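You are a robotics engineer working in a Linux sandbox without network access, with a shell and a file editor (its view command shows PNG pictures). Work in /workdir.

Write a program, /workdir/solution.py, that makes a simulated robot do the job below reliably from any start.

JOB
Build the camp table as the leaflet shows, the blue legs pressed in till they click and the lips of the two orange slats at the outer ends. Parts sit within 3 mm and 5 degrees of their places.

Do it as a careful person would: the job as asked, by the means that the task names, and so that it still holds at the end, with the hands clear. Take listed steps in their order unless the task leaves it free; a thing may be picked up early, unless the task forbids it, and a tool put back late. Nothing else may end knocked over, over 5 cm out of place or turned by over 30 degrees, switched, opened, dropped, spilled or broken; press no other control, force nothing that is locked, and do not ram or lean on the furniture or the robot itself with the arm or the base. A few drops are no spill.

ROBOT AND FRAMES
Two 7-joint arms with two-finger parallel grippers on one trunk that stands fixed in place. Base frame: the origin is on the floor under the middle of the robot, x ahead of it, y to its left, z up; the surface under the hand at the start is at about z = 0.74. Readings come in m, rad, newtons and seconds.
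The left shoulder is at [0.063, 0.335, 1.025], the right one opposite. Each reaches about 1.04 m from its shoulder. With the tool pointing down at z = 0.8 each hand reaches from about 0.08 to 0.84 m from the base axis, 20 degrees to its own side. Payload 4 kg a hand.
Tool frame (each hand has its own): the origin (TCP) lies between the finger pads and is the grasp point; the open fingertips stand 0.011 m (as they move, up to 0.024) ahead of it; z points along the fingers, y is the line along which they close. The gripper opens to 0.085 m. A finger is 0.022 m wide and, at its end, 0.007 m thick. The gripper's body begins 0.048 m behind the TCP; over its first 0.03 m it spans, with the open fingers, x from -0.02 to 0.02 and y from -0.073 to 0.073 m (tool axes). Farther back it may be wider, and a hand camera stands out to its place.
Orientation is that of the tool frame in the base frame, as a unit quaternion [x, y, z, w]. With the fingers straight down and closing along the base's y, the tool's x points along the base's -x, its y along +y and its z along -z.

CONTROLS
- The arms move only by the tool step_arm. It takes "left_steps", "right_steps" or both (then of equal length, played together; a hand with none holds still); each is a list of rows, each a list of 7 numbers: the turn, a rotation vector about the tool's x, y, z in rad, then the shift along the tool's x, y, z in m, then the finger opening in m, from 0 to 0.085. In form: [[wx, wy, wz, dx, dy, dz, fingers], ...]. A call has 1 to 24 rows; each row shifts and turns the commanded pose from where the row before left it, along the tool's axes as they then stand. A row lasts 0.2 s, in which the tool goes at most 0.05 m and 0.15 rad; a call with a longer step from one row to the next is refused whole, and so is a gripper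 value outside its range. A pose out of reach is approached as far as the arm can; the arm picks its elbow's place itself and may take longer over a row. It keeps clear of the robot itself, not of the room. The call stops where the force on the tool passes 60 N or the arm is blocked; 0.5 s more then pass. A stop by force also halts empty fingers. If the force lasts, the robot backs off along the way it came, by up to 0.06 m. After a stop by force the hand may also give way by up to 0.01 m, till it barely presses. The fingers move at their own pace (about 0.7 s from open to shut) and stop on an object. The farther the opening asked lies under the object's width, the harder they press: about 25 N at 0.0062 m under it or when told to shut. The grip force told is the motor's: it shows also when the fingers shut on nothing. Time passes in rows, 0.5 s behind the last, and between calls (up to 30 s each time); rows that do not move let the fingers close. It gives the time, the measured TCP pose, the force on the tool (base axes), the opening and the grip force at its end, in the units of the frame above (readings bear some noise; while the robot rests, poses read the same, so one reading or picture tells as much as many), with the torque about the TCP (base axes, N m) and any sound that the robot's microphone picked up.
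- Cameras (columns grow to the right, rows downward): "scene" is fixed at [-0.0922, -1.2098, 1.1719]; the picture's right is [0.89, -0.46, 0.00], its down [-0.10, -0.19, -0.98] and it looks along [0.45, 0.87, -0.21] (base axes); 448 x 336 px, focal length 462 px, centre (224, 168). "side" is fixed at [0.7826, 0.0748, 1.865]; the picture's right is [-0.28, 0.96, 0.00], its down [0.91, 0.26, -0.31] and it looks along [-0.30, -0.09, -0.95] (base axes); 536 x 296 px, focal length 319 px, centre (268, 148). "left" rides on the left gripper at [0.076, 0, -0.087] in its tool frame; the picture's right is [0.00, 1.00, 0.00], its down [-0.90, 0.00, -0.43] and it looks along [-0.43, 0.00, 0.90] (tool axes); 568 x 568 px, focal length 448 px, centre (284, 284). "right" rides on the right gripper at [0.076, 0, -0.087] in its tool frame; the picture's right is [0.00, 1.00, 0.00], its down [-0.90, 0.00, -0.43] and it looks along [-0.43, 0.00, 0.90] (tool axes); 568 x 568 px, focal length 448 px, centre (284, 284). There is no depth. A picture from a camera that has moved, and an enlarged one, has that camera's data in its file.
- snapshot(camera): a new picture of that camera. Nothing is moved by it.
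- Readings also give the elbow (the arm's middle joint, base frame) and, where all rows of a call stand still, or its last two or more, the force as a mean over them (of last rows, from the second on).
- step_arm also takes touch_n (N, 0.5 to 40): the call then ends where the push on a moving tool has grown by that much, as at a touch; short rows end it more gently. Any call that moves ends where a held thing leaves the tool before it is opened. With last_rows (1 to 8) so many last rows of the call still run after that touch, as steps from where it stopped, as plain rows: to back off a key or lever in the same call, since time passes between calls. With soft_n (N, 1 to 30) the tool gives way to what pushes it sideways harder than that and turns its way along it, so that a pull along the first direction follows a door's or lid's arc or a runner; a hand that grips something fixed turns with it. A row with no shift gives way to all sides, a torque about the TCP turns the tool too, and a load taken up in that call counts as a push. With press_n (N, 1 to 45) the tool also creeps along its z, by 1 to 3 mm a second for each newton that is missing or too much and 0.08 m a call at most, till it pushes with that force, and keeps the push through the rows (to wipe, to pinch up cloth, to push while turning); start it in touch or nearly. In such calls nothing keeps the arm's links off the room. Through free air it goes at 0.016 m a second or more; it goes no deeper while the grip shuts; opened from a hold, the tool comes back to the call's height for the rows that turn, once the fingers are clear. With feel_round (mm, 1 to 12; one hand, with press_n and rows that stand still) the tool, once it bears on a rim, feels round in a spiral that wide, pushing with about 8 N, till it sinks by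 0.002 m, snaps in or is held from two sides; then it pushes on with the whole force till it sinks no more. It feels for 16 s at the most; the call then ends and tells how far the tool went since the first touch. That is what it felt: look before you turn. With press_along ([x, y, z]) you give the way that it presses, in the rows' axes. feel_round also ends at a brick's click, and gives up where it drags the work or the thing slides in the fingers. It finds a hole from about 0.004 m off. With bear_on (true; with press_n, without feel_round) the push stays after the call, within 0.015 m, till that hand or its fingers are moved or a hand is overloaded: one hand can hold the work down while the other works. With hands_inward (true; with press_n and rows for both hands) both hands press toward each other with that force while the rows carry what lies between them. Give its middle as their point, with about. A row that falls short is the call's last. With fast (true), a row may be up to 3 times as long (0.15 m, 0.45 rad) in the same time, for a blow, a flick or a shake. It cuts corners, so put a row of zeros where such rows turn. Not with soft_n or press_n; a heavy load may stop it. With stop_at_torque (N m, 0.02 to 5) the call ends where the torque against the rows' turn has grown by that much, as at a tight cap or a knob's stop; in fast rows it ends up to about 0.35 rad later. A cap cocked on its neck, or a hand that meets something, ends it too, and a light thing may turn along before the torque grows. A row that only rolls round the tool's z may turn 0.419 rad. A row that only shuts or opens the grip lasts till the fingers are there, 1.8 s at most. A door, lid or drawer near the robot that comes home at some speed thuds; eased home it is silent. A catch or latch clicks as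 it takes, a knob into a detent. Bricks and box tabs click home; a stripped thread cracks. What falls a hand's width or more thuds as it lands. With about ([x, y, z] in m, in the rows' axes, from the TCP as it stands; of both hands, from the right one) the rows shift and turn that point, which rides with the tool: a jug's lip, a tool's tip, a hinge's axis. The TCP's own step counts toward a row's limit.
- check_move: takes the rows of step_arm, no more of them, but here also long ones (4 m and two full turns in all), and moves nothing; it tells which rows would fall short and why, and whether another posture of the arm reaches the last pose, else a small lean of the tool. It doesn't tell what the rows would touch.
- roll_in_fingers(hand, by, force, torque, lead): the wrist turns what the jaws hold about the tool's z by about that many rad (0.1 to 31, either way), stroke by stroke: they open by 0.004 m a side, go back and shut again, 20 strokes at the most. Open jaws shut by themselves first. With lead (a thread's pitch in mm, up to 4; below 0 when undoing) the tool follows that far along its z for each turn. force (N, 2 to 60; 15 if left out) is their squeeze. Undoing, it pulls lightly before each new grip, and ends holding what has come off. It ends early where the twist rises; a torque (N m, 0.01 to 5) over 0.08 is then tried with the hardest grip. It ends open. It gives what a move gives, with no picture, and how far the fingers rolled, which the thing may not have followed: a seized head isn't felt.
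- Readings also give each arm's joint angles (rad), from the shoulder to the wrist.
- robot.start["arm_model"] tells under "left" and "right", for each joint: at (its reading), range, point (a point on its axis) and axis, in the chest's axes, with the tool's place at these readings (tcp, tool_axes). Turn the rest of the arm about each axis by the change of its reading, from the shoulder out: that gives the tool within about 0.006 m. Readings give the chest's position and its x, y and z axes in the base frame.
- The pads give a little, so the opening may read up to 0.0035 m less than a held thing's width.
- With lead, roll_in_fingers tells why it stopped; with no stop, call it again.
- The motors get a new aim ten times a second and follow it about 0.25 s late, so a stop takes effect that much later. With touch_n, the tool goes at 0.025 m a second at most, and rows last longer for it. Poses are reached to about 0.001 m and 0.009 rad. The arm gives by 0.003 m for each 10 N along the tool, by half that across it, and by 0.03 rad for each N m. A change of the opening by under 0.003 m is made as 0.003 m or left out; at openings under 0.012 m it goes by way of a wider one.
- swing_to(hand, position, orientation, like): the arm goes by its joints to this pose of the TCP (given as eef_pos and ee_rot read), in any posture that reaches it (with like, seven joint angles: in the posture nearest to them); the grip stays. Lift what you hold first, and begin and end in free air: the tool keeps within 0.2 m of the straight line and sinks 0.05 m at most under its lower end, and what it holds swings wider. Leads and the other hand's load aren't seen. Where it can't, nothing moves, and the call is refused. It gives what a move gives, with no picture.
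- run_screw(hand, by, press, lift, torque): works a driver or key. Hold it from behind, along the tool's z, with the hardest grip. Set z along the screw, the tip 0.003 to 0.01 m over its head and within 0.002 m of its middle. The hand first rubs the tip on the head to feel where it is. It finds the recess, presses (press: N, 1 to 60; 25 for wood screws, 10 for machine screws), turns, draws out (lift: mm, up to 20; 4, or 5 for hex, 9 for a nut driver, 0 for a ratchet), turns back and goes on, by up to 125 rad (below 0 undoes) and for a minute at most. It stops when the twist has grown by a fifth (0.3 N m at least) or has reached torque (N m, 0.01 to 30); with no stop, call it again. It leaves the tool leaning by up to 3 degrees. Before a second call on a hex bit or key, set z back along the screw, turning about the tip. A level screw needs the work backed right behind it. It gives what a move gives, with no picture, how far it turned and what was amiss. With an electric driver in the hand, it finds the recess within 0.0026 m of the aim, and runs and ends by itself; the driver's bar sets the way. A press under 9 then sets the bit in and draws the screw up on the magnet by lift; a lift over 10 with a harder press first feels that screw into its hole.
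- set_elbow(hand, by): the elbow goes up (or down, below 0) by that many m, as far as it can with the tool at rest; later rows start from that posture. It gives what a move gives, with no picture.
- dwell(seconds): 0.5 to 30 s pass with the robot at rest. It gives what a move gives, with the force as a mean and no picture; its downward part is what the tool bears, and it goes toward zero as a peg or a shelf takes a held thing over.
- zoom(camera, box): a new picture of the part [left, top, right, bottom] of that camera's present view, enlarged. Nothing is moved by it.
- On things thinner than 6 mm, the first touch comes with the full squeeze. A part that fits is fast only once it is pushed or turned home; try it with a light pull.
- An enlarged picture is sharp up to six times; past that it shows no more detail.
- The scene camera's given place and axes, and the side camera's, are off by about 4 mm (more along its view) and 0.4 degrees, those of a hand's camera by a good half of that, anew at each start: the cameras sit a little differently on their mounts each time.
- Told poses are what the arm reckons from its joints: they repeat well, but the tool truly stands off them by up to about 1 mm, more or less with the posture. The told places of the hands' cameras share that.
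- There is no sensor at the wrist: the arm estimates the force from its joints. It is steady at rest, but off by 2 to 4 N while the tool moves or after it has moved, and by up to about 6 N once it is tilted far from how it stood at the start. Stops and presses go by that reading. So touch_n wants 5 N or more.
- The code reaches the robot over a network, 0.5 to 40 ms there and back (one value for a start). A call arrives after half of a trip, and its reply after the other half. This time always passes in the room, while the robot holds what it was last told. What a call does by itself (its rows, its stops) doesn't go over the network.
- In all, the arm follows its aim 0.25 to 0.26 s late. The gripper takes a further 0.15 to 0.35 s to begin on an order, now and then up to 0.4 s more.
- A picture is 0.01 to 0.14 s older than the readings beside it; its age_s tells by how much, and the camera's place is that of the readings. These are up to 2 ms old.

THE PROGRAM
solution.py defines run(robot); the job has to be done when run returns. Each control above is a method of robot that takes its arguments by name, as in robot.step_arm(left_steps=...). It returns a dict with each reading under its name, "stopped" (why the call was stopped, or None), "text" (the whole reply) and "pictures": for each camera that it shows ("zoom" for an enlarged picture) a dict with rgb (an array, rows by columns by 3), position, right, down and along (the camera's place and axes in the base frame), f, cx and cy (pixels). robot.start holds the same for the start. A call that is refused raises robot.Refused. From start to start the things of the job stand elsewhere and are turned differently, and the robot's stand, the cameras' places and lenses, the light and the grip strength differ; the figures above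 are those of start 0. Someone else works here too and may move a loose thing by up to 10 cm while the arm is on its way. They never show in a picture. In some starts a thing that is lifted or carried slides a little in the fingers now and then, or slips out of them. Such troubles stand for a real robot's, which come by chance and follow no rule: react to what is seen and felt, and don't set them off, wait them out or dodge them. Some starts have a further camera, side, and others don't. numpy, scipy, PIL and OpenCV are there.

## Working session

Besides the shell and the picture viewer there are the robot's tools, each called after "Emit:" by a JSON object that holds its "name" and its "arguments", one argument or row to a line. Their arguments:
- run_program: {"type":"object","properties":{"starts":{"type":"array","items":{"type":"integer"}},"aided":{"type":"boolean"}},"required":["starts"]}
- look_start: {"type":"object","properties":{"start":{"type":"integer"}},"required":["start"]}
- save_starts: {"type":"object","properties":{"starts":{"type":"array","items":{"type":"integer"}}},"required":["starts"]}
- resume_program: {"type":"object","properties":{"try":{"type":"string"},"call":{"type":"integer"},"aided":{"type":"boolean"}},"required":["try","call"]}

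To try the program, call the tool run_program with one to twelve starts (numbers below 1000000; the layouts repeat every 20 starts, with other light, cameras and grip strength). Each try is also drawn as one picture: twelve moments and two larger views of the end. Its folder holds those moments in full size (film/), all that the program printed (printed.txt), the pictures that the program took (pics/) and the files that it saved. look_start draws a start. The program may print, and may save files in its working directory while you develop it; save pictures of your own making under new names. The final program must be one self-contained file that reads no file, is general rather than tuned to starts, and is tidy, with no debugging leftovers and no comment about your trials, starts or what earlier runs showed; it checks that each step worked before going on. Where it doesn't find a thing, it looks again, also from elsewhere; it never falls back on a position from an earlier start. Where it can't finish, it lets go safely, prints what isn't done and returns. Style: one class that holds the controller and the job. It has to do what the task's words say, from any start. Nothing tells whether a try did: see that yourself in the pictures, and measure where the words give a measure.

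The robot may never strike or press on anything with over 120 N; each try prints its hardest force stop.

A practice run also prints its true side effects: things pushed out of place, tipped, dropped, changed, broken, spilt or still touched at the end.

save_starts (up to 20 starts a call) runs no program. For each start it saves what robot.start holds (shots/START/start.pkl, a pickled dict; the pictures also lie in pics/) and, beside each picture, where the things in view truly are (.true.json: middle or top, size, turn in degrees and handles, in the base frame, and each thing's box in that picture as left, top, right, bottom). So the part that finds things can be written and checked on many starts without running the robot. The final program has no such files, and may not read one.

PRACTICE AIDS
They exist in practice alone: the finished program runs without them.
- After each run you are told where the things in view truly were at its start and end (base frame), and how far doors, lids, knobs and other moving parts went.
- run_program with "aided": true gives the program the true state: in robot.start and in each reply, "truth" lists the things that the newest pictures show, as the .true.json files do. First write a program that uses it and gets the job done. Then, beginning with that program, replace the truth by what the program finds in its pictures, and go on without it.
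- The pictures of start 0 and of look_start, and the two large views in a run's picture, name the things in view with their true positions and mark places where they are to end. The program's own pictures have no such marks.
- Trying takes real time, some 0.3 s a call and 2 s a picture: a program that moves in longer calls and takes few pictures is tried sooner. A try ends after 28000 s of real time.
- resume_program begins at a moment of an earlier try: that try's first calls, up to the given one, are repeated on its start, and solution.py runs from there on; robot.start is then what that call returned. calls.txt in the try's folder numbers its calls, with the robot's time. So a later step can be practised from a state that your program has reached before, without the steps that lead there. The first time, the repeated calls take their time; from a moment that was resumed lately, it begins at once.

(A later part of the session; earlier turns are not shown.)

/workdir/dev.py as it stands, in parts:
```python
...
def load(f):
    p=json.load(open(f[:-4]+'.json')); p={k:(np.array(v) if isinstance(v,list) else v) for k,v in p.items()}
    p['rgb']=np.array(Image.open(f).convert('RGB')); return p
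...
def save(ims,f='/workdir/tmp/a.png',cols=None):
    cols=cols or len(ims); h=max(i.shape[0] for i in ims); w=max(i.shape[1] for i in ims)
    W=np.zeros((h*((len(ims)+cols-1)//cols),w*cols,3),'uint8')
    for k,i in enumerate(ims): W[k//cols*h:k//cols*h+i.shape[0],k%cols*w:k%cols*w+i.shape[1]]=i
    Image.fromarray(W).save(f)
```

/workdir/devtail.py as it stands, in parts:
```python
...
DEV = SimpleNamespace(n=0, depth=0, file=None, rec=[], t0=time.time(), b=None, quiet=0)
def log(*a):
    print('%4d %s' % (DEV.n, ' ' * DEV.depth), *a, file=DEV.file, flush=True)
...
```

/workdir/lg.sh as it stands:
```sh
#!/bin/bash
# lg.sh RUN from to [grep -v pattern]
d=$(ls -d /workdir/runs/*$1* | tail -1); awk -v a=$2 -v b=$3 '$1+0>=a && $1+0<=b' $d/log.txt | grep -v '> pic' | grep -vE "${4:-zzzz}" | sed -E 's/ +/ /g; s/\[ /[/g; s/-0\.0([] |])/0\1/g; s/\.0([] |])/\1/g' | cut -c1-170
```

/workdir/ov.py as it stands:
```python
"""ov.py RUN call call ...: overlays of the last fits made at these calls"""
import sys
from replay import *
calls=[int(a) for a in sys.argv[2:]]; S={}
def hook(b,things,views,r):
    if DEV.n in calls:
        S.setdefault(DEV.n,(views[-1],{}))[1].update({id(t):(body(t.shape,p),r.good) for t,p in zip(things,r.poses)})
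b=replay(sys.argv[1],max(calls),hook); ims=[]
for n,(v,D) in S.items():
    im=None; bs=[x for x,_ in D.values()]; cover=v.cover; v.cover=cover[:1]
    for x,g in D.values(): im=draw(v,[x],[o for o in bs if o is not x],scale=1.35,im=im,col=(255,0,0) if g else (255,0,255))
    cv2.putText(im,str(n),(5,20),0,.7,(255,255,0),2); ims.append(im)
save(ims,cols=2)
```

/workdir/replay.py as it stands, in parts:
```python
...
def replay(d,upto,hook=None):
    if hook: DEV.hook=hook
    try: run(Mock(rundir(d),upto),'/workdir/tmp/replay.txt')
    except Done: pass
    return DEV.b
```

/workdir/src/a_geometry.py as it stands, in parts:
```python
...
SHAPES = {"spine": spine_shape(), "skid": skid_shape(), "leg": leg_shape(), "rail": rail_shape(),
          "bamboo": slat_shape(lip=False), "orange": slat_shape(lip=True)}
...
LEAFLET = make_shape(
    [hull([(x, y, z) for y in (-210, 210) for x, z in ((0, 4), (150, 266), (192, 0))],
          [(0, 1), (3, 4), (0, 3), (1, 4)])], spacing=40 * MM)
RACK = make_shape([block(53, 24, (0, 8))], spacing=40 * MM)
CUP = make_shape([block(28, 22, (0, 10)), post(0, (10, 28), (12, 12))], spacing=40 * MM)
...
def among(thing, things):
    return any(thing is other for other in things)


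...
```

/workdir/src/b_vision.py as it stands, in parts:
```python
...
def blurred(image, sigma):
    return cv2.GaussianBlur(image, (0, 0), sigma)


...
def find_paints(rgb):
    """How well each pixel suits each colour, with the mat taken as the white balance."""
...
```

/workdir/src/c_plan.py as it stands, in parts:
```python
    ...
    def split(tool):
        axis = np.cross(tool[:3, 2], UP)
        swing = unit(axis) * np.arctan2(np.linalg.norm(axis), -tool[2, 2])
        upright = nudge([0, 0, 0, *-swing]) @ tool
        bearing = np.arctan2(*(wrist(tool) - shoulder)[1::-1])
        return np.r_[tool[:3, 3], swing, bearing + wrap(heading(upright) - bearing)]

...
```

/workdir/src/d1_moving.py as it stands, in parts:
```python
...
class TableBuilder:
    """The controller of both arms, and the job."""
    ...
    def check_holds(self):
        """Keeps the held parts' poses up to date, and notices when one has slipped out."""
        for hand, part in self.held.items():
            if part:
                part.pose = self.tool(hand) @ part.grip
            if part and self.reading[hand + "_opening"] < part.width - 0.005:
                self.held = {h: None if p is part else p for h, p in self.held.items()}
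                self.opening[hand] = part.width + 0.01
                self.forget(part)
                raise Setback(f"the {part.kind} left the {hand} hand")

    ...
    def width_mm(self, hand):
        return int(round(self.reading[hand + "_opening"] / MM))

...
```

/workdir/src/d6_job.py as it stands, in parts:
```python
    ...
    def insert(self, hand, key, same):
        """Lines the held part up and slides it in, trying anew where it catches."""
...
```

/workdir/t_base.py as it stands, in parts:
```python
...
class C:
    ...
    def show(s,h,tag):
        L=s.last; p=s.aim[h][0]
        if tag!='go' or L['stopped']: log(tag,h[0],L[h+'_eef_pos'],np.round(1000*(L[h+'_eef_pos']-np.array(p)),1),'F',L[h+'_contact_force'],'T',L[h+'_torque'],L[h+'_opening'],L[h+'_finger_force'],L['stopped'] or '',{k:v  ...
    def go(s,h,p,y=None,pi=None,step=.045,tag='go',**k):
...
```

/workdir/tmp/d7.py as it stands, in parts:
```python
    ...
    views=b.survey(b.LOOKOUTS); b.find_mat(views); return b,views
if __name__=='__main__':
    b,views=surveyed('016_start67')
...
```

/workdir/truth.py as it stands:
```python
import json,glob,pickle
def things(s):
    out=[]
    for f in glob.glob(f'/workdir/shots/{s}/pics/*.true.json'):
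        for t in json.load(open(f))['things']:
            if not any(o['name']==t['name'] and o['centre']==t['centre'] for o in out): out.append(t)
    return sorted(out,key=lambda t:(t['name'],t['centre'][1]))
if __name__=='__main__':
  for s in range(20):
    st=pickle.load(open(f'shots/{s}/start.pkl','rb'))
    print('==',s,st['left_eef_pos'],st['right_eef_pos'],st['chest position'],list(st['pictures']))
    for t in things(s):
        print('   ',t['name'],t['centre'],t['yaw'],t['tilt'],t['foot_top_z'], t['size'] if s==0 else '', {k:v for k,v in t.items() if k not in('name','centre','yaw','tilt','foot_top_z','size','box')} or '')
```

```bash
cd /workdir && grep -n "class Setback" src/*.py; ./lg.sh 018_start69 196 240 'sfit|weight' ; python ov.py 018_start69 219 224 2>&1 | tail -3
```

```text
src/c_plan.py:180:class Setback(Exception):
src/d1_moving.py:3:class Setback(Exception):
 196 > r 1 [438.9 162 816.1|179.7 -0.3 58.2] F [-3. -4.1 17.3] w 14.1 q7 -0.16 snap
 196 bear_down = True
 197 > r 2 [438.5 161.5 816.3|179.7 -0.3 58.1] F [0.2 0.9 0.9] w 14.1 q7 -0.16 
 197 let_go right 
 198 > r 1 [438.3 161.1 815.7|179.7 -0.3 58.1] F [-0.2 -0.3 0.6] w 24.3 q7 -0.16 
 199 > r 3 [437.9 160.7 890.5|179.7 -0.3 58.2] F [0.6 -0.4 -2.1] w 24.3 q7 -0.14 
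 199 confirm right leg[438.9 160.1 759|0 0 58.1] (leg,(1,1)) 
 200 > r 1 [438.2 161.4 920.5|179.6 -0.2 58.2] F [-0.6 -0.2 -1.4] w 60.4 q7 -0.13 
 203 > r 2 [437.3 161.1 1000.8|179.6 -0.2 58.2] F [0.3 -0.6 -0.9] w 60.4 q7 -0.08 
 205 fit spine+2 v2 [365.9 57.3 766.7|0 0 88.2] d [0.6 0.1 -0.2] 0.2 n2934 s0.58 
 205 fit skid v2 [369.3 162.5 766.7|0 0 -1.3] d [0.2 0. 0. ] 0.3 n1127 s0.58 
 205 fit leg v2 [439.5 160.3 759|-0.3 0.2 58.1] d [0.6 0.2 0.1] 0.4 n341 s0.57 
 205 fill (leg,(1,-1)) t=214 clock=302
 205 take right leg[379.3 -341 765.9|-0.2 -0.1 0] way[0 0 59|180 0 0]34 
 206 > r 13 [378.7 -340 963.5|179.7 -0.2 0.3] F [-0.7 -0.9 0. ] w 34.6 q7 -0.01 
 208 fit leg v1 [378.8 -340.7 764.9|0.2 0 0] d [-0.6 0.3 -1. ] 0.4 n191 s0.56 
 209 > r 2 [379.1 -341.8 898.1|-179.7 -0.2 -0.2] F [-0.1 -2.1 0.8] w 34.6 q7 -0.03 
 211 fit leg v1 [378.3 -340.6 763.6|0 -0.2 0] d [-0.5 0.1 -1.3] 0.3 n193 s0.62 
 211 fit leg v2 [378.5 -340.6 764|0 -0.2 0] d [0.2 -0. 0.4] 0.1 n384 s0.56 
 212 > r 1 [378.1 -340.4 889.6|180 -0.3 0.2] F [0.3 -1.3 -0.1] w 34.6 q7 -0.05 
 213 > r 7 [378.9 -340.6 822.2|-179.9 -0.3 0.2] F [-0.2 -1.1 -0.3] w 34.6 q7 -0.11 
 214 > r 1 [378.9 -340.6 822.3|-179.9 -0.3 0.2] F [-0.1 -1.1 -0.2] w 14.1 q7 -0.11 
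 214 take = True
 215 > r 3 [378.7 -341.4 852.5|-179.9 -0.3 0.2] F [0.7 -0.3 -0.4] w 14.1 q7 -0.08 
 215 insert right (leg,(1,-1)) [0 0 0|0 0 60] 
 215 line_up right (leg,(1,-1)) [0 0 0|0 0 60] [0. 0. 26.] 
 216 > r 15 [299.3 164.2 871.1|179.7 0 58.8] F [0.3 -1.3 -0.4] w 14.1 q7 -0.37 
 217 > r 1 [299.3 163.7 867.3|179.8 -0.3 58.7] F [-0.3 -1.2 0.9] w 14.1 q7 -0.38 
 219 fit leg v1 [294.4 155.2 812.3|0 6.8 58.7] d [-5.8 -8.5 3.7] 7.1 n226 s0.42 
 219 fit spine+3 v1 [366 57.3 767.3|0 0 88.1] d [0.2 0.1 0.4] 0.1 n884 s0.53 
 219 fit skid+1 v1 [369.6 162.6 767.3|0 0 -1.3] d [0. 0. 0.] 0 n497 s0.47 
 220 > r 1 [301.9 166.8 866.1|179.6 -7.3 58.6] F [0.1 -1.6 -0.6] w 14.1 q7 -0.45 
 221 > r 1 [301.3 166.7 846.4|179.6 -7.3 58.7] F [1.3 -1. -1.1] w 14.1 q7 -0.46 
 222 > r 1 [301.3 166.9 840.1|179.7 -7.2 58.6] F [1.8 -1.1 0. ] w 14.1 q7 -0.47 
 224 fit leg v1 [300.3 163.2 783.4|-0.3 -0.8 58.6] d [0.1 0. -1. ] 0.6 n224 s0.45 
 224 fit spine+3 v2 [365.9 57.2 767.6|0 0 88.1] d [-0.1 -0.1 0.7] 0 n1527 s0.52 
 224 fit skid+1 v2 [369.6 162.5 767.6|0 0 -1.4] d [0. 0. -0.] 0 n949 s0.46 
 225 > r 1 [302.4 166.9 840.9|179.6 -6.5 58.5] F [0.7 -2.5 0. ] w 14.1 q7 -0.46 
 227 fit leg v1 [301.2 163 784.1|-0.4 -0.3 58.6] d [0.1 0.1 -0.2] 0.2 n224 s0.44 
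 227 fit spine+3 v2 [366 57.3 767.8|0 0 88.1] d [0.1 0. 0.9] 0 n1532 s0.51 
 227 fit skid+1 v2 [369.7 162.6 767.8|0 0 -1.4] d [0. 0. -0.] 0 n952 s0.45 
 228 > r 1 [300.6 168.4 842.8|179.5 -6.5 58.7] F [1.1 -2.8 0.4] w 14.1 q7 -0.46 
 230 fit leg v1 [299.3 164.7 785.6|-0.3 -0.4 58.6] d [0. 0.1 -0.1] 0 n224 s0.44 
 230 fit spine+3 v2 [365.9 57.2 767.5|0 0 88.1] d [-0.1 -0.1 0.6] 0 n1534 s0.51 
 230 fit skid+1 v2 [369.5 162.5 767.5|0 0 -1.4] d [-0. 0. -0.] 0 n952 s0.45 
 231 > r 1 [301.3 167.2 842.5|179.6 -6.5 58.5] F [1.5 -2.3 0.7] w 14.1 q7 -0.46 
 233 fit leg v1 [299.7 163.9 785.3|-0.3 -0.3 58.6] d [-0.1 -0.1 -0. ] 0 n224 s0.44 
 233 fit spine+3 v2 [366 57.2 767.3|0 0 88.1] d [0.1 0.1 0.4] 0 n1540 s0.53 
 233 fit skid+1 v2 [369.7 162.6 767.3|0 0 -1.4] d [0. 0. -0.] 0 n955 s0.48 
 233 feed right [-0. -0. -1000.] 0.012 0.014 
 234 > r 5 [301 168 836.4|179.4 -6.6 58.6] F [-1.1 -4.1 10.6] w 14.1 q7 -0.47 
 235 > r 10 [301.1 168.5 836.3|179.5 -7 58.6] F [-0.3 -2.2 9.5] w 14.1 q7 -0.47 
 236 > r 10 [301.6 169.8 836.4|179.6 -7.1 58.7] F [-0.6 -0.6 9.3] w 14.1 q7 -0.47 
 236 feed = False
 237 > r 3 [300.8 167 842.4|179.6 -6.5 58.5] F [0.1 -1.3 -0.2] w 14.1 q7 -0.46 
 237 line_up right (leg,(1,-1)) [0 0 0|0 0 60] [0. 0. 26.] 
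 238 > r 1 [301.8 167.2 866.4|179.5 -6.4 58.7] F [-0.2 -1.5 -0.4] w 14.1 q7 -0.43 
 240 fit leg v1 [300.3 164.5 809.2|-0.3 -0.1 58.6] d [0.1 0.3 0.2] 0.1 n224 s0.43 
 240 fit spine+3 v1 [365.5 58 768.1|0 0 87.6] d [-0.5 0.7 1.2] 0.4 n783 s0.53 
 240 fit skid+1 v1 [369.8 163.2 768.1|0 0 -2.1] d [-0.2 -0.1 -0. ] 0.3 n504 s0.52 
setback: the skid left the right hand
```

View /workdir/tmp/a.png

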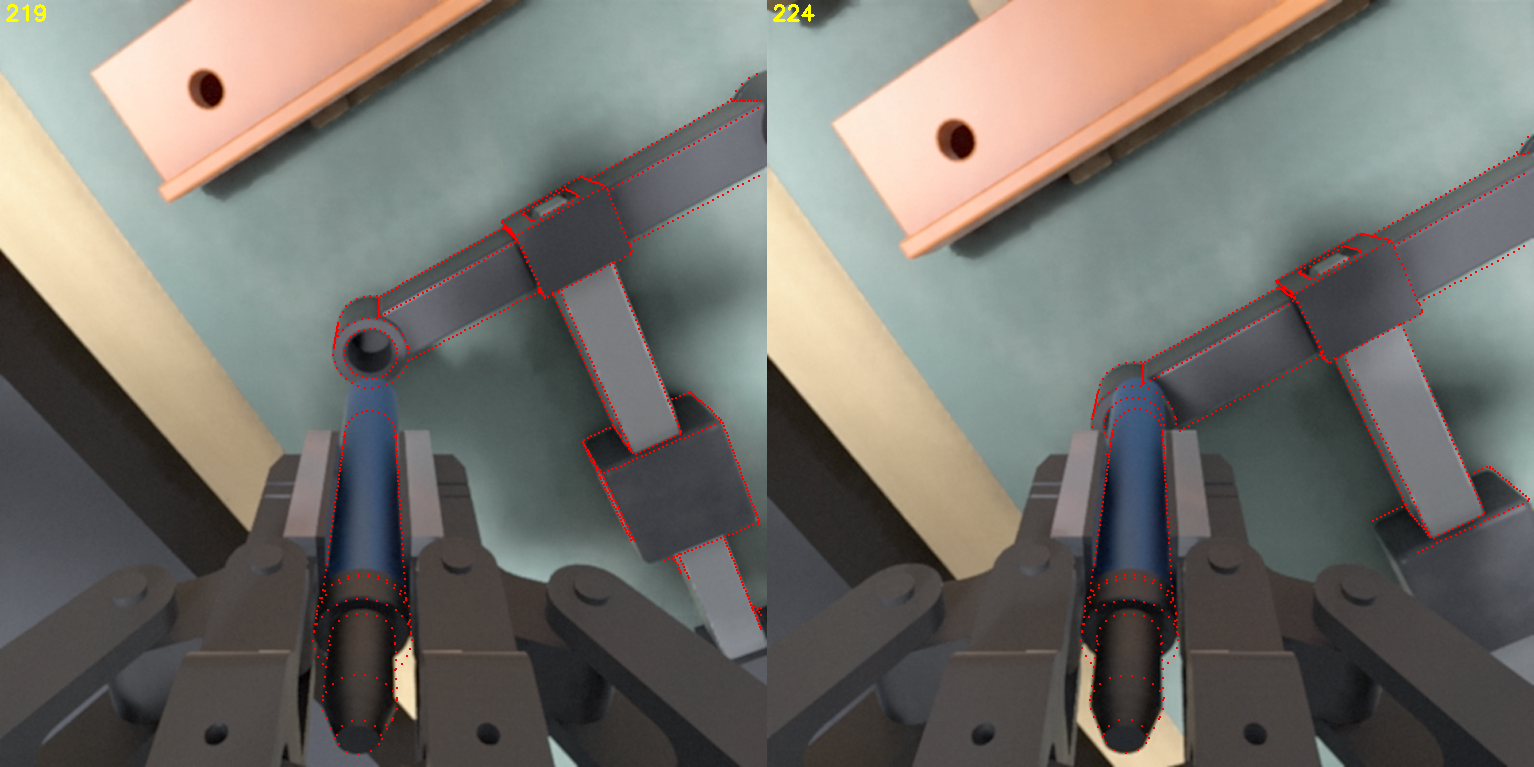

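```bash
cd /workdir && cat replay.py vt.py | head -90; ./lg.sh 018_start69 170 196 'sfit|weight|spine|skid'
```

```text
"""replay.py RUN upto [from] : replays a recorded run offline; draws overlays of fits in calls from..upto"""
import sys,pickle,glob
sys.path.insert(0,'/workdir')
from vt import *
exec(open('/workdir/devtail.py').read())
class Done(BaseException): pass
class Mock:
    class Refused(Exception): pass
    def __init__(s,d,upto):
        s.d=d; s.rec=pickle.load(open(d+'/rec.pkl','rb')); s.start=s.rec[0][2]; s.i=0; s.n=0; s.upto=upto
        s.files=sorted([f for f in glob.glob(d+'/pics/*.png') if '/000_' not in f],key=lambda f:int(f.split('/')[-1].split('_')[0]))
    def __getattr__(s,name):
        def f(**k):
            s.i+=1
            if s.n>=s.upto or s.i>=len(s.rec): raise Done
            nm,kk,r=s.rec[s.i]
            if nm!=name: print('diverged at',s.n,nm,name); raise Done
            if isinstance(r,str): raise s.Refused(r)
            s.n+=1; r=dict(r)
            if name=='snapshot': r['pictures']={k['camera']:load(s.files.pop(0))}
            return r
        return f
def rundir(x): return sorted(glob.glob('/workdir/runs/*%s*'%x))[-1]
def replay(d,upto,hook=None):
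    if hook: DEV.hook=hook
    try: run(Mock(rundir(d),upto),'/workdir/tmp/replay.txt')
    except Done: pass
    return DEV.b
import sys,glob,json,time,types,numpy as np,cv2
from dev import load,save
from truth import things
src=''.join(open(f).read() for f in sorted(glob.glob('/workdir/src/*.py')))
exec(compile(src,'sol','exec'),globals())
np.set_printoptions(suppress=True,linewidth=200,precision=3)
MOUNT=np.eye(4); MOUNT[:3,3]=[.076,0,-.087]
def draw(view,bodies,others=(),scale=1,crop=None,col=(255,0,0),im=None,gamma=.7):
    if im is None: im=cv2.resize((255*(view.rgb/255)**gamma).astype('uint8'),None,fx=scale,fy=scale,interpolation=cv2.INTER_CUBIC)
    for b in bodies:
        t=outline(view,[b],[o for o in list(bodies)+list(others) if o is not b],b.pose)
        for u in t.pixels:
            x,y=np.round((u+.5)*scale-.5).astype(int); im[y:y+(2 if scale>1 else 1),x:x+(2 if scale>1 else 1)]=col
    return im
a_=np.arcsin(.430); MOUNT[:3,:3]=np.array([[0,1,0],[-np.cos(a_),0,-np.sin(a_)],[-np.sin(a_),0,np.cos(a_)]]).T
def view_of(f,w=85,mount=None):
    p=load(f); tool=camera_pose(p)@inverse(MOUNT)
    v=make_view(p,tool@(MOUNT if mount is None else mount),[body(fingers_shape(w),tool)]); v.tool=tool; v.pic=p; return v
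def mask_of(v):
    u=np.stack(np.meshgrid(np.arange(0,568,2),np.arange(0,568,2)),-1).reshape(-1,2)
    d=np.c_[(u-v.centre)/v.f,np.ones(len(u))]@v.pose[:3,:3].T
    return cv2.resize(hidden(v.eye+d,v.eye,solids_of(v.cover)).reshape(284,284).astype('uint8'),(568,568),interpolation=0)
def survey(d):
    fs=[f for f in sorted(glob.glob(f'/workdir/runs/{d}/pics/*.png')) if f.endswith(('left.png','right.png')) and '/000_' not in f]
    out=[]
    for h in HANDS:
        F=[f for f in fs if f.endswith(h+'.png')]; V=[view_of(f) for f in F]; W=[]
        for v in V:
            u=types.SimpleNamespace(**v.__dict__); u.pose=MOUNT; u.eye=MOUNT[:3,3]; u.cover=[]; W.append(u)
        r=fit([body(pads_shape(85.1),np.eye(4))],W,[1.5,1.5,2.5,.25,.25,.25],MOUNT)
        M=inverse(r.motion)@MOUNT
        out+=[view_of(f,85,M) for f in F]
    return out
RUNS=['005_start%d'%s for s in(20,21,24,27,28,29)]+['010_start%d'%s for s in(42,43,45,50,53,57,58,59)]
def true_parts(d):
    out=[]
    for t in things(int(d.split('start')[1])%20):
        k=[k for k in SHAPES if k in t['name']][0]
        yaw=t['yaw']+(90 if k in('skid','bamboo','orange') else 0); c=np.array(t['centre'])
        if t['tilt']<45: c[2]-={'rail':.006,'orange':.0045,'leg':.0485}.get(k,0)
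        out.append(SimpleNamespace(kind=k,shape=SHAPES[k],pose=shift(*c)@turn('z',yaw*DEG),tilt=t['tilt']))
    return out
 170 > r 6 [433.3 -343.2 964.8|179.9 -0.3 -0.3] F [-0.3 -0.2 -0.7] w 33.8 q7 -0.07 
 172 fit leg v1 [433.6 -342.2 764.6|0.1 0 0] d [-0.3 0.1 -0.9] 0.3 n191 s0.59 
 173 > r 2 [433.7 -343.3 898.4|179.9 -0.3 0.2] F [-0.3 -1.5 -0.3] w 33.8 q7 -0.11 
 175 fit leg v1 [433.2 -342.4 763.3|0 -0.2 0] d [-0.4 -0.2 -1.3] 0.3 n193 s0.60 
 175 fit leg v2 [433.1 -342.3 762.8|0 -0.2 0] d [-0.1 0.1 -0.4] 0 n380 s0.60 
 176 > r 1 [433.3 -343.2 889|179.9 -0.3 0.2] F [0.5 -1. -0.5] w 33.8 q7 -0.12 
 177 > r 7 [433.6 -342.9 821.9|179.9 -0.3 0.2] F [-1.8 -2.3 -0.4] w 33.8 q7 -0.17 
 178 > r 1 [433.6 -342.8 821.9|179.9 -0.3 0.2] F [-1.7 -1.9 -0.3] w 14.1 q7 -0.17 
 178 take = True
 179 > r 3 [433.6 -342.7 852.1|179.9 -0.3 0.2] F [0.4 -2.3 -1.3] w 14.1 q7 -0.17 
 179 insert right (leg,(1,1)) [0 0 0|0 0 60] 
 179 line_up right (leg,(1,1)) [0 0 0|0 0 60] [0. 0. 26.] 
 180 > r 15 [437.4 163 870.6|179.6 0 58.7] F [0.2 -0.3 -1.7] w 14.1 q7 -0.14 
 181 > r 1 [437.4 162.9 868.8|179.6 0 58.7] F [0.6 -0.7 -1.4] w 14.1 q7 -0.14 
 183 fit leg v1 [437.7 161.5 811.8|-0.4 0 58.7] d [-0.6 -0.7 1.8] 0.1 n225 s0.44 
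 184 > r 1 [439.6 160.3 867.6|179.6 0 58.2] F [0.2 -1.6 -0.1] w 14.1 q7 -0.14 
 185 > r 1 [439.5 160.7 848.6|179.6 0 58.2] F [-0.3 -0.7 -0.1] w 14.1 q7 -0.15 
 186 > r 1 [439.8 160.5 841.7|179.6 0 58.2] F [0.5 -0.4 0. ] w 14.1 q7 -0.15 
 188 fit leg v1 [440.1 159.3 785.3|-0.4 0.1 58.2] d [0.2 0.4 0.4] 0 n225 s0.46 
 189 > r 1 [438.3 161.1 841.6|179.6 0 58.2] F [0.9 -0.7 0.2] w 14.1 q7 -0.15 
 191 fit leg v1 [439.2 160 785.1|-0.4 0.1 58.2] d [0.1 0. 0.1] 0.1 n225 s0.45 
 191 feed right [-0. -0. -1000.] 0.012 0.014 
 192 > r 5 [438.5 161 829.2|179.6 0 58.2] F [0.4 -0.5 -1.1] w 14.1 q7 -0.16 
 193 > r 4 [438.7 161.4 817.2|179.6 0 58.2] F [-1.2 -1.1 1.9] w 14.1 q7 -0.16 
 193 feed = True
 193 bear_down right 30 
 194 > r 1 [438.8 161.6 817|179.6 0 58.2] F [-2.3 -2.7 6.9] w 14.1 q7 -0.16 
 195 > r 1 [438.8 161.9 816.9|179.6 0 58.2] F [-3.2 -4.1 12.9] w 14.1 q7 -0.16 
 196 > r 1 [438.9 162 816.1|179.7 -0.3 58.2] F [-3. -4.1 17.3] w 14.1 q7 -0.16 snap
 196 bear_down = True
```

```bash
cd /workdir && cat > tmp/legs.py <<'E'
# dataset of in-hand leg pictures
import sys,glob,pickle,re
sys.path.insert(0,'/workdir')
from vt import *
def dataset(pats=('015','016','018')):
    out=[]
    for d in sorted(sum((glob.glob('/workdir/runs/%s_*'%p) for p in pats),[])):
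        try: rec=pickle.load(open(d+'/rec.pkl','rb'))
        except Exception: continue
        files=sorted([f for f in glob.glob(d+'/pics/*.png') if '/000_' not in f],key=lambda f:int(f.split('/')[-1].split('_')[0]))
        n=0; last=rec[0][2]; prev=-99
        for nm,k,r in rec[1:]:
            if isinstance(r,str): continue
            n+=1
            if nm=='snapshot':
                f=files.pop(0); h=k['camera']
                if abs(last[h+'_opening']-.0141)<.0006 and last[h+'_finger_force']>10:
                    out.append((d.split('/')[-1],n,f,n-prev>6)); prev=n
            else: last=r
    return out
if __name__=='__main__':
    D=dataset(); print(len(D),sum(x[3] for x in D)); pickle.dump(D,open('/workdir/tmp/legs.pkl','wb'))
    ims=[]
    for d,n,f,fi in D:
        if fi:
            p=load(f); im=np.ascontiguousarray(p['rgb'][240:568,234:334]); im=cv2.resize((255*(im/255)**.7).astype('uint8'),None,fx=1.1,fy=1.1); cv2.putText(im,d[-2:]+':%d'%n,(2,12),0,.45,(255,255,0),1); ims.append(im)
    save(ims,cols=15)
E
python tmp/legs.py
```

```text
166 42
```

View /workdir/tmp/a.png

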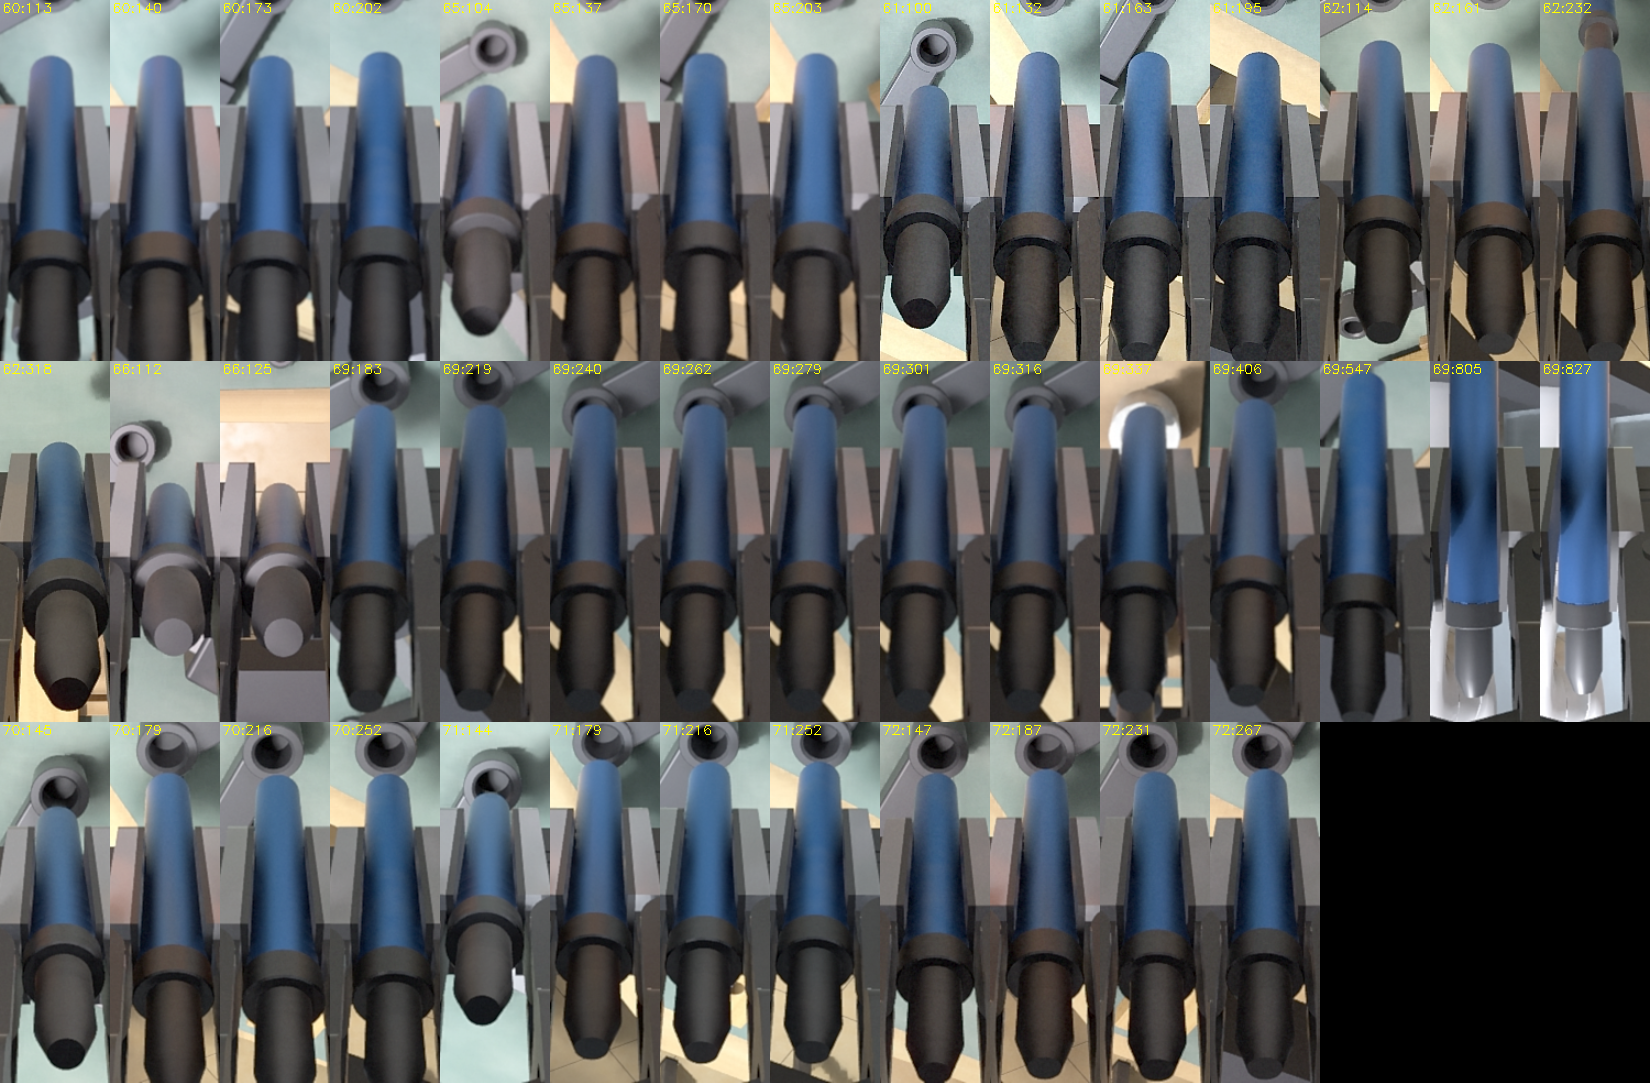

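```bash
cd /workdir && cat > tmp/t.py <<'E'
import sys,pickle; sys.path.insert(0,'/workdir')
from vt import *
D=pickle.load(open('tmp/legs.pkl','rb'))
np.set_printoptions(precision=2,linewidth=220)
for d,n,f,fi in D:
    if (d[-2:],n) in (('69',219),('69',183),('69',406),('66',112),('71',144),('62',232),('65',104),('70',179)):
        p=load(f); rgb=np.float32(p['rgb']); c=int(p['cx'])
        r,g,b=np.moveaxis(np.log(blurred(rgb,1.)+4),2,0); w=(r-b)[:,c-3:c+4].mean(1)
        bl=find_paints(rgb)['blue'][:,c-3:c+4].mean(1)
        rows=np.nonzero(bl[270:]>.5)[0]+270
        if not len(rows): print(d,n,'none',w[330:400:4]); continue
        y=rows[0]
        print(d,n,c,y,rows[-1]); print('  w',w[y-8:y+12:2]); print('  g',rgb[y-8:y+12:2,c,1]); print('  end',w[rows[-1]-10:rows[-1]+10:2])
E
python tmp/t.py
```

```text
015_start65 104 284 319 421
  w [-0.05 -0.06 -0.07 -0.11 -0.26 -0.43 -0.5  -0.51 -0.52 -0.54]
  g [176. 175. 177. 173. 125.  97.  98.  97.  97.  95.]
  end [-0.76 -0.77 -0.77 -0.72 -0.52 -0.18  0.05  0.09  0.09  0.1 ]
016_start62 232 284 284 429
  w [ 0.28  0.26  0.23  0.09 -0.2  -0.34 -0.36 -0.36 -0.37 -0.37]
  g [52. 49. 52. 53. 62. 63. 65. 62. 64. 63.]
  end [-0.43 -0.44 -0.44 -0.44 -0.43 -0.31  0.07  0.41  0.47  0.47]
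016_start66 112 284 352 405
  w [-0.04 -0.04 -0.05 -0.09 -0.21 -0.26 -0.27 -0.27 -0.28 -0.3 ]
  g [161. 159. 157. 152.  78.  82.  83.  82.  82.  79.]
  end [-0.45 -0.47 -0.49 -0.51 -0.47 -0.25 -0.    0.06  0.06  0.03]
018_start69 183 284 280 424
  w [-0.15 -0.17 -0.13 -0.15 -0.33 -0.6  -0.75 -0.8  -0.82 -0.84]
  g [17. 16. 29. 51. 50. 67. 76. 74. 75. 76.]
  end [-1.04 -1.06 -1.06 -1.   -0.75 -0.33 -0.03  0.05  0.06  0.07]
018_start69 219 284 280 423
  w [-0.15 -0.13 -0.13 -0.15 -0.3  -0.55 -0.74 -0.81 -0.83 -0.84]
  g [23. 37. 39. 38. 42. 46. 50. 51. 49. 50.]
  end [-0.79 -0.78 -0.78 -0.76 -0.68 -0.42 -0.05  0.15  0.19  0.19]
018_start69 406 284 275 418
  w [-0.16 -0.17 -0.16 -0.17 -0.31 -0.52 -0.7  -0.79 -0.8  -0.81]
  g [13. 13. 17. 37. 40. 49. 52. 53. 52. 52.]
  end [-0.76 -0.76 -0.76 -0.77 -0.7  -0.41 -0.04  0.16  0.2   0.18]
018_start70 179 284 285 442
  w [-0.06 -0.08 -0.07 -0.08 -0.27 -0.63 -0.84 -0.88 -0.88 -0.88]
  g [20. 21. 31. 61. 63. 86. 85. 86. 86. 86.]
  end [-0.58 -0.58 -0.58 -0.58 -0.53 -0.29  0.14  0.32  0.33  0.33]
018_start71 144 284 304 399
  w [-0.09 -0.1  -0.1  -0.18 -0.34 -0.54 -0.63 -0.65 -0.66 -0.67]
  g [62. 47. 36. 22. 60. 85. 88. 92. 93. 93.]
  end [-0.92 -0.93 -0.94 -0.89 -0.66 -0.27 -0.06 -0.03 -0.03 -0.04]
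```

```bash
cd /workdir && cat > tmp/cap.py <<'E'
"""cap.py RUN: replays and stores the inputs of all non-search fits in tmp/cap_RUN.pkl"""
import sys,pickle; sys.path.insert(0,'/workdir')
import replay as RP
from replay import *
import vt
OUT=[]; VIEWS={}
def name_of(t):
    if hasattr(t,'kind'): return t.kind
    return {id(LEAFLET):'LEAFLET',id(RACK):'RACK',id(CUP):'CUP'}.get(id(t.shape)) or [k for k in SHAPES if SHAPES[k] is t.shape][0]
vf=TableBuilder.view_from
def view_from(self,hand,picture):
    v=vf(self,hand,picture); v.id=len(VIEWS)
    VIEWS[v.id]=dict(pic={k:(np.uint8(x) if k=='rgb' else x) for k,x in picture.items()},pose=v.pose,tool=v.tool,w=self.width_mm(hand),n=DEV.n,hand=hand); return v
TableBuilder.view_from=view_from
m=TableBuilder.measure
def measure(self,things,views,*spreads,frame=None):
    r=m(self,things,views,*spreads,frame=frame)
    if not DEV.quiet:
        others=[t for t in self.parts+self.fixtures if not among(t,[*things,*self.held.values()])]
        OUT.append(dict(n=DEV.n,things=[(t.kind,t.pose.copy()) for t in things],views=[(v.id,[(name_of(c),c.pose) for c in v.cover[1:]]) for v in views],spreads=spreads,frame=frame,
          others=[(name_of(t),t.pose.copy()) for t in others],held=among(things[0],self.held.values()),poses=r.poses,share=r.share,count=r.count))
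    return r
TableBuilder.measure=measure
replay(sys.argv[1],100000)
import cv2
for v in VIEWS.values(): v['pic']['rgb']=cv2.imencode('.png',v['pic']['rgb'])[1]
pickle.dump((OUT,VIEWS),open('/workdir/tmp/cap_%s.pkl'%sys.argv[1],'wb')); print(len(OUT),len(VIEWS))
E
(python tmp/cap.py 018_start69; python tmp/cap.py 018_start70) > tmp/c1.txt 2>&1 &
(python tmp/cap.py 018_start71; python tmp/cap.py 018_start72) > tmp/c2.txt 2>&1 &
./lg.sh 018_start72 640 700 'sfit|weight| fit ' | head -90
```

```text
 640 > l 2 [474.2 215.3 830.5|179.9 0.6 -2.2] F [-1.1 2. 0.7] w 58.5 q7 -0.89 
 643 > l 1 [474.9 215.3 824|179.9 0.5 -2.2] F [-1.4 1.7 2.6] w 58.5 q7 -0.90 
 644 > l 4 [474.1 215.6 791.3|179.9 0.6 -2.2] F [-0.1 1.2 1.2] w 58.5 q7 -0.95 
 645 > l 1 [474.8 215 791.5|180 0.2 -2.2] F [-0.7 5. 4. ] w 38.1 q7 -0.96 
 645 take = True
 646 > l 3 [475.4 215.2 820.9|180 0.2 -2.1] F [-2. -0.1 -0.9] w 38.1 q7 -0.92 
 646 insert left (bamboo,1) [0 0 0|0 0 0] 
 646 line_up left (bamboo,1) [0 0 0|0 0 0] [0. 0. 18.] 
 647 SHORT row 10 (row 10: joint 1 at its end (1 is at the shoulder); short by 0.036 m and 0 rad)
 647 > l 10 [462.7 34.4 924.2|180 0 -1.5] F [-1.4 2.5 -0.4] w 38.1 q7 -1.40 
 649 SHORT row 1 (row 1: joint 1 at its end (1 is at the shoulder); short by 0.019 m and 0 rad)
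 649 > l 2 [462.9 34.1 924.7|179.5 -0.1 -1] F [0.8 0.6 -1.1] w 38.1 q7 -1.41 
 651 SHORT row 1 (row 1: joint 1 at its end (1 is at the shoulder); short by 0.018 m and 0.017 rad)
 651 > l 2 [462.8 33.9 924.7|179.5 -0.1 -1] F [0.3 0.1 -0.9] w 38.1 q7 -1.41 
 652 SETBACK the left hand did not get through
 652 withdraw 
 653 > l 1 [462.8 33.9 924.7|179.5 -0.1 -1] F [0.1 0. -0.9] w 38.1 q7 -1.41 
 654 > l 3 [463.7 33.8 964.4|179.5 -0.2 -0.5] F [-0.8 1.6 -1.4] w 38.1 q7 -1.36 
 654 fill (bamboo,1) t=546 clock=821
 654 insert left (bamboo,1) [0 0 0|0 0 0] 
 654 line_up left (bamboo,1) [0 0 0|0 0 0] [0. 0. 18.] 
 655 elbow left [398. 344. 1276.]
 655 SHORT row 1
 655 > l 0 [463.7 33.8 964.6|179.5 -0.2 -0.5] F [-1.8 0. 0.4] w 38.1 q7 -1.34 
 656 SHORT row 1 (row 1: joint 1 at its end (1 is at the shoulder); short by 0.027 m and 0.017 rad)
 656 > l 2 [464.7 34.1 965.3|179.5 -0.1 -0.5] F [-1.9 0.8 -0.8] w 38.1 q7 -1.34 
 658 SHORT row 1 (row 1: joint 1 at its end (1 is at the shoulder); short by 0.014 m and 0 rad)
 658 > l 3 [463.7 31.8 962.3|179.1 -0.3 -0.5] F [-1.3 2.4 -2.1] w 38.1 q7 -1.39 
 660 SHORT row 1 (row 1: joint 1 at its end (1 is at the shoulder); short by 0.016 m and 0.017 rad)
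 660 > l 3 [463.3 32.1 962.4|179 -0.3 -0.5] F [-1.5 1.2 -1.6] w 38.1 q7 -1.39 
 661 SETBACK the left hand did not get through
 661 withdraw 
 662 > l 1 [463.3 32.1 962.4|179 -0.3 -0.5] F [-1.4 1.2 -1.7] w 38.1 q7 -1.39 
 663 SHORT row 3 (row 3: joint 1 at its end (1 is at the shoulder); short by 0.007 m and 0 rad)
 663 > l 3 [463.3 32.6 995.2|178.9 -0.3 -0.5] F [-0.1 1.6 0.1] w 38.1 q7 -1.34 
 663 lay_aside left 
 663 SETBACK there is no room to lay the bamboo down
 663 withdraw 
 664 > l 1 [463.3 32.6 994.9|178.9 -0.3 -0.6] F [-0.2 1.7 0. ] w 38.1 q7 -1.34 
 665 SHORT row 2 (row 2: joint 1 at its end (1 is at the shoulder); short by 0.005 m and 0 rad)
 665 > l 3 [463.1 34.5 1016.5|178.9 -0.3 -0.6] F [0.1 -1.2 -2.3] w 38.1 q7 -1.28 
 665 lay_aside left 
 665 SETBACK there is no room to lay the bamboo down
 665 withdraw 
 665 lay_aside left 
 665 SETBACK there is no room to lay the bamboo down
 666 > l 14 [463.9 33.2 897.8|178.9 -0.3 -0.5] F [-0.1 3. 0.5] w 38.1 q7 -1.39 in row 7 (left hand): the force on the tool changed by as much 
 666 let_go left 
 667 > l 1 [463.9 33.2 897.8|178.9 -0.3 -0.5] F [0.1 3. 0. ] w 48.5 q7 -1.39 
 668 > l 2 [463.9 34.8 937.7|178.9 -0.3 -0.5] F [-1. 0.4 -0.4] w 48.5 q7 -1.35 
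 669 elbow left [385.1 343. 1293.2]
 669 SHORT row 1
 669 > l 0 [463.2 34.6 937.9|178.7 -0.4 -0.6] F [0.8 1.6 -1.1] w 48.1 q7 -1.30 
 670 > l 13 [361.3 520.8 1017.8|180 0 16.8] F [-0.7 1.8 -0.1] w 48.1 q7 -0.72 
 671 elbow left [92. 403.1 1438.1]
 671 SHORT row 1
 671 > l 0 [361.3 520.7 1018|179.9 0 16.8] F [-1. 1.3 0.7] w 48.1 q7 0.14 
 671 END t=567
```

```bash
cd /workdir && cat > tmp/t.py <<'E'
import pickle,numpy as np,sys
np.set_printoptions(precision=2,suppress=True,linewidth=200)
rec=pickle.load(open('runs/018_start72/rec.pkl','rb'))
am=rec[0][2]['arm_model']
for h in ('left','right'):
    print(h,type(am[h]),am[h].keys() if isinstance(am[h],dict) else '')
    J=am[h]['joints'] if 'joints' in am[h] else am[h]
    for j in J: print(j)
    print({k:v for k,v in am[h].items() if k!='joints'})
n=0; last=None
for nm,k,r in rec[1:]:
    if isinstance(r,str): continue
    n+=1
    if nm=='snapshot': continue
    q=np.array(r['left_joint angles'])
    if n>520 and (last is None or np.abs(q-last).max()>.25 or nm=='set_elbow'):
        print(n,nm,q,np.array(r['left_eef_pos']),np.array(r['left_elbow'])); last=q
    if n==655: print(r['text'][:600])
E
python tmp/t.py
```

```text
left <class 'dict'> dict_keys(['at', 'range', 'point', 'axis', 'slides', 'tcp', 'tool_axes'])
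at
range
point
axis
slides
tcp
tool_axes
{'at': [0.90879, 0.42795, 0.0733, 1.32401, -0.03142, 1.39103, 2.30523], 'range': [[-3.05433, 3.05433], [-2.19911, 2.19911], [-3.05433, 3.05433], [0.03491, 2.53073], [-3.05433, 3.05433], [-2.04204, 2.04204], [-3.05433, 3.05433]], 'point': [[0.06, 0.33, -0.1284], [0.0642, 0.3333, 0.0], [0.1229, 0.2684, 0.1914], [0.1719, 0.1953, 0.3826], [0.3045, 0.0388, 0.3451], [0.3742, -0.0387, 0.3261], [0.374, -0.0388, 0.1587]], 'axis': [[0.0, 0.0, -1.0], [0.7887, 0.6148, 0.0], [0.2551, -0.3273, 0.9098], [0.7456, 0.6657, 0.0304], [0.6593, -0.7303, -0.1791], [0.7422, 0.6702, -0.0005], [-0.0005, -0.0001, -1.0]], 'slides': [False, False, False, False, False, False, False], 'tcp': [0.3739, -0.0388, 0.0166], 'tool_axes': [[-1.0, 0.0, 0.0005], [0.0, 1.0, -0.0001], [-0.0005, -0.0001, -1.0]]}
right <class 'dict'> dict_keys(['at', 'range', 'point', 'axis', 'slides', 'tcp', 'tool_axes'])
at
range
point
axis
slides
tcp
tool_axes
{'at': [0.09879, 0.31748, 0.83531, 1.39871, -0.23318, 1.5242, -2.4206], 'range': [[-3.05433, 3.05433], [-2.19911, 2.19911], [-3.05433, 3.05433], [0.03491, 2.53073], [-3.05433, 3.05433], [-2.04204, 2.04204], [-3.05433, 3.05433]], 'point': [[0.06, -0.33, -0.1284], [0.0605, -0.3353, 0.0], [0.1265, -0.3352, 0.1999], [0.1959, -0.324, 0.3982], [0.3564, -0.4568, 0.3876], [0.436, -0.5266, 0.383], [0.4363, -0.5268, 0.2155]], 'axis': [[0.0, 0.0, 1.0], [-0.0987, 0.9951, 0.0], [-0.3107, -0.0308, -0.95], [0.6347, 0.7372, -0.2315], [-0.7503, 0.6597, 0.0438], [0.6603, 0.751, -0.0007], [-0.0016, 0.0024, 1.0]], 'slides': [False, False, False, False, False, False, False], 'tcp': [0.4366, -0.5272, 0.0735], 'tool_axes': [[-1.0, 0.0003, -0.0016], [0.0003, 1.0, -0.0024], [0.0016, -0.0024, -1.0]]}
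521 step_arm [ 0.62  1.07  0.01  0.94 -0.01  1.13  1.  ] [ 0.59 -0.05  0.78] [0.36 0.12 1.23]
524 step_arm [ 0.85  0.55  0.01  1.55 -0.01  1.04  0.77] [ 0.38 -0.04  0.91] [0.21 0.17 1.38]
546 step_arm [ 0.84  0.47 -0.02  1.34  0.01  1.33  0.76] [ 0.38 -0.04  1.02] [0.19 0.19 1.4 ]
549 step_arm [ 1.5   0.49  0.46  1.46  0.21  1.04 -1.2 ] [ 0.36 -0.12  1.01] [0.08 0.13 1.39]
552 step_arm [ 1.24  0.62  0.44  1.24  0.1   1.06 -0.94] [ 0.48 -0.12  1.01] [0.15 0.1  1.37]
555 step_arm [ 1.14  0.33  0.47  1.71  0.18  0.81 -0.81] [0.48 0.04 1.01] [0.12 0.21 1.42]
558 step_arm [ 1.43  0.15  0.45  1.93  0.39  0.87 -1.22] [0.36 0.04 1.01] [0.07 0.27 1.44]
561 step_arm [ 1.51 -0.38  1.77  1.8   0.39  1.29 -0.13] [0.36 0.52 1.02] [0.07 0.48 1.42]
637 step_arm [ 2.7  -0.66  2.11  1.81  0.65  1.06 -0.81] [0.47 0.22 0.9 ] [0.3  0.42 1.36]
647 step_arm [ 3.06 -1.05  1.63  1.53  1.05  1.54 -1.4 ] [0.46 0.03 0.92] [0.42 0.35 1.24]
655 set_elbow [ 3.06 -0.95  1.67  1.47  0.94  1.54 -1.34] [0.46 0.03 0.96] [0.4  0.34 1.28]
clock: 822.4
left_eef_pos: [0.4637, 0.0338, 0.9646]
left_ee_rot: [1.0, -0.004, 0.002, 0.004]
left_contact_force: [-1.8, 0.0, 0.4]
left_torque: [0.12, -0.33, -0.04]
left_opening: 0.0381
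left_finger_force: 22.9
left_joint angles: [3.063, -0.948, 1.672, 1.468, 0.941, 1.539, -1.34]
left_elbow: [0.398, 0.344, 1.276]
left hand out of reach, approached as far as the arm can: row 1
right_eef_pos: [0.36, -0.5192, 1.0198]
right_ee_rot: [0.989, -0.15, -0.001, 0.0]
right_contact_force: [-0.9, -2.1, 0.3]
right_torque: [0.37, -0.27, 0.11]
right_opening: 0.0599
right_finger_force: 0.1
right_joint angles: [0.
669 set_elbow [ 3.06 -0.9   1.81  1.53  0.88  1.39 -1.3 ] [0.46 0.03 0.94] [0.39 0.34 1.29]
670 step_arm [ 1.6  -0.89  1.24  1.81  0.83  1.66 -0.72] [0.36 0.52 1.02] [0.08 0.65 1.29]
671 set_elbow [ 1.78 -0.2   2.27  1.81  0.16  1.21  0.14] [0.36 0.52 1.02] [0.09 0.4  1.44]
```

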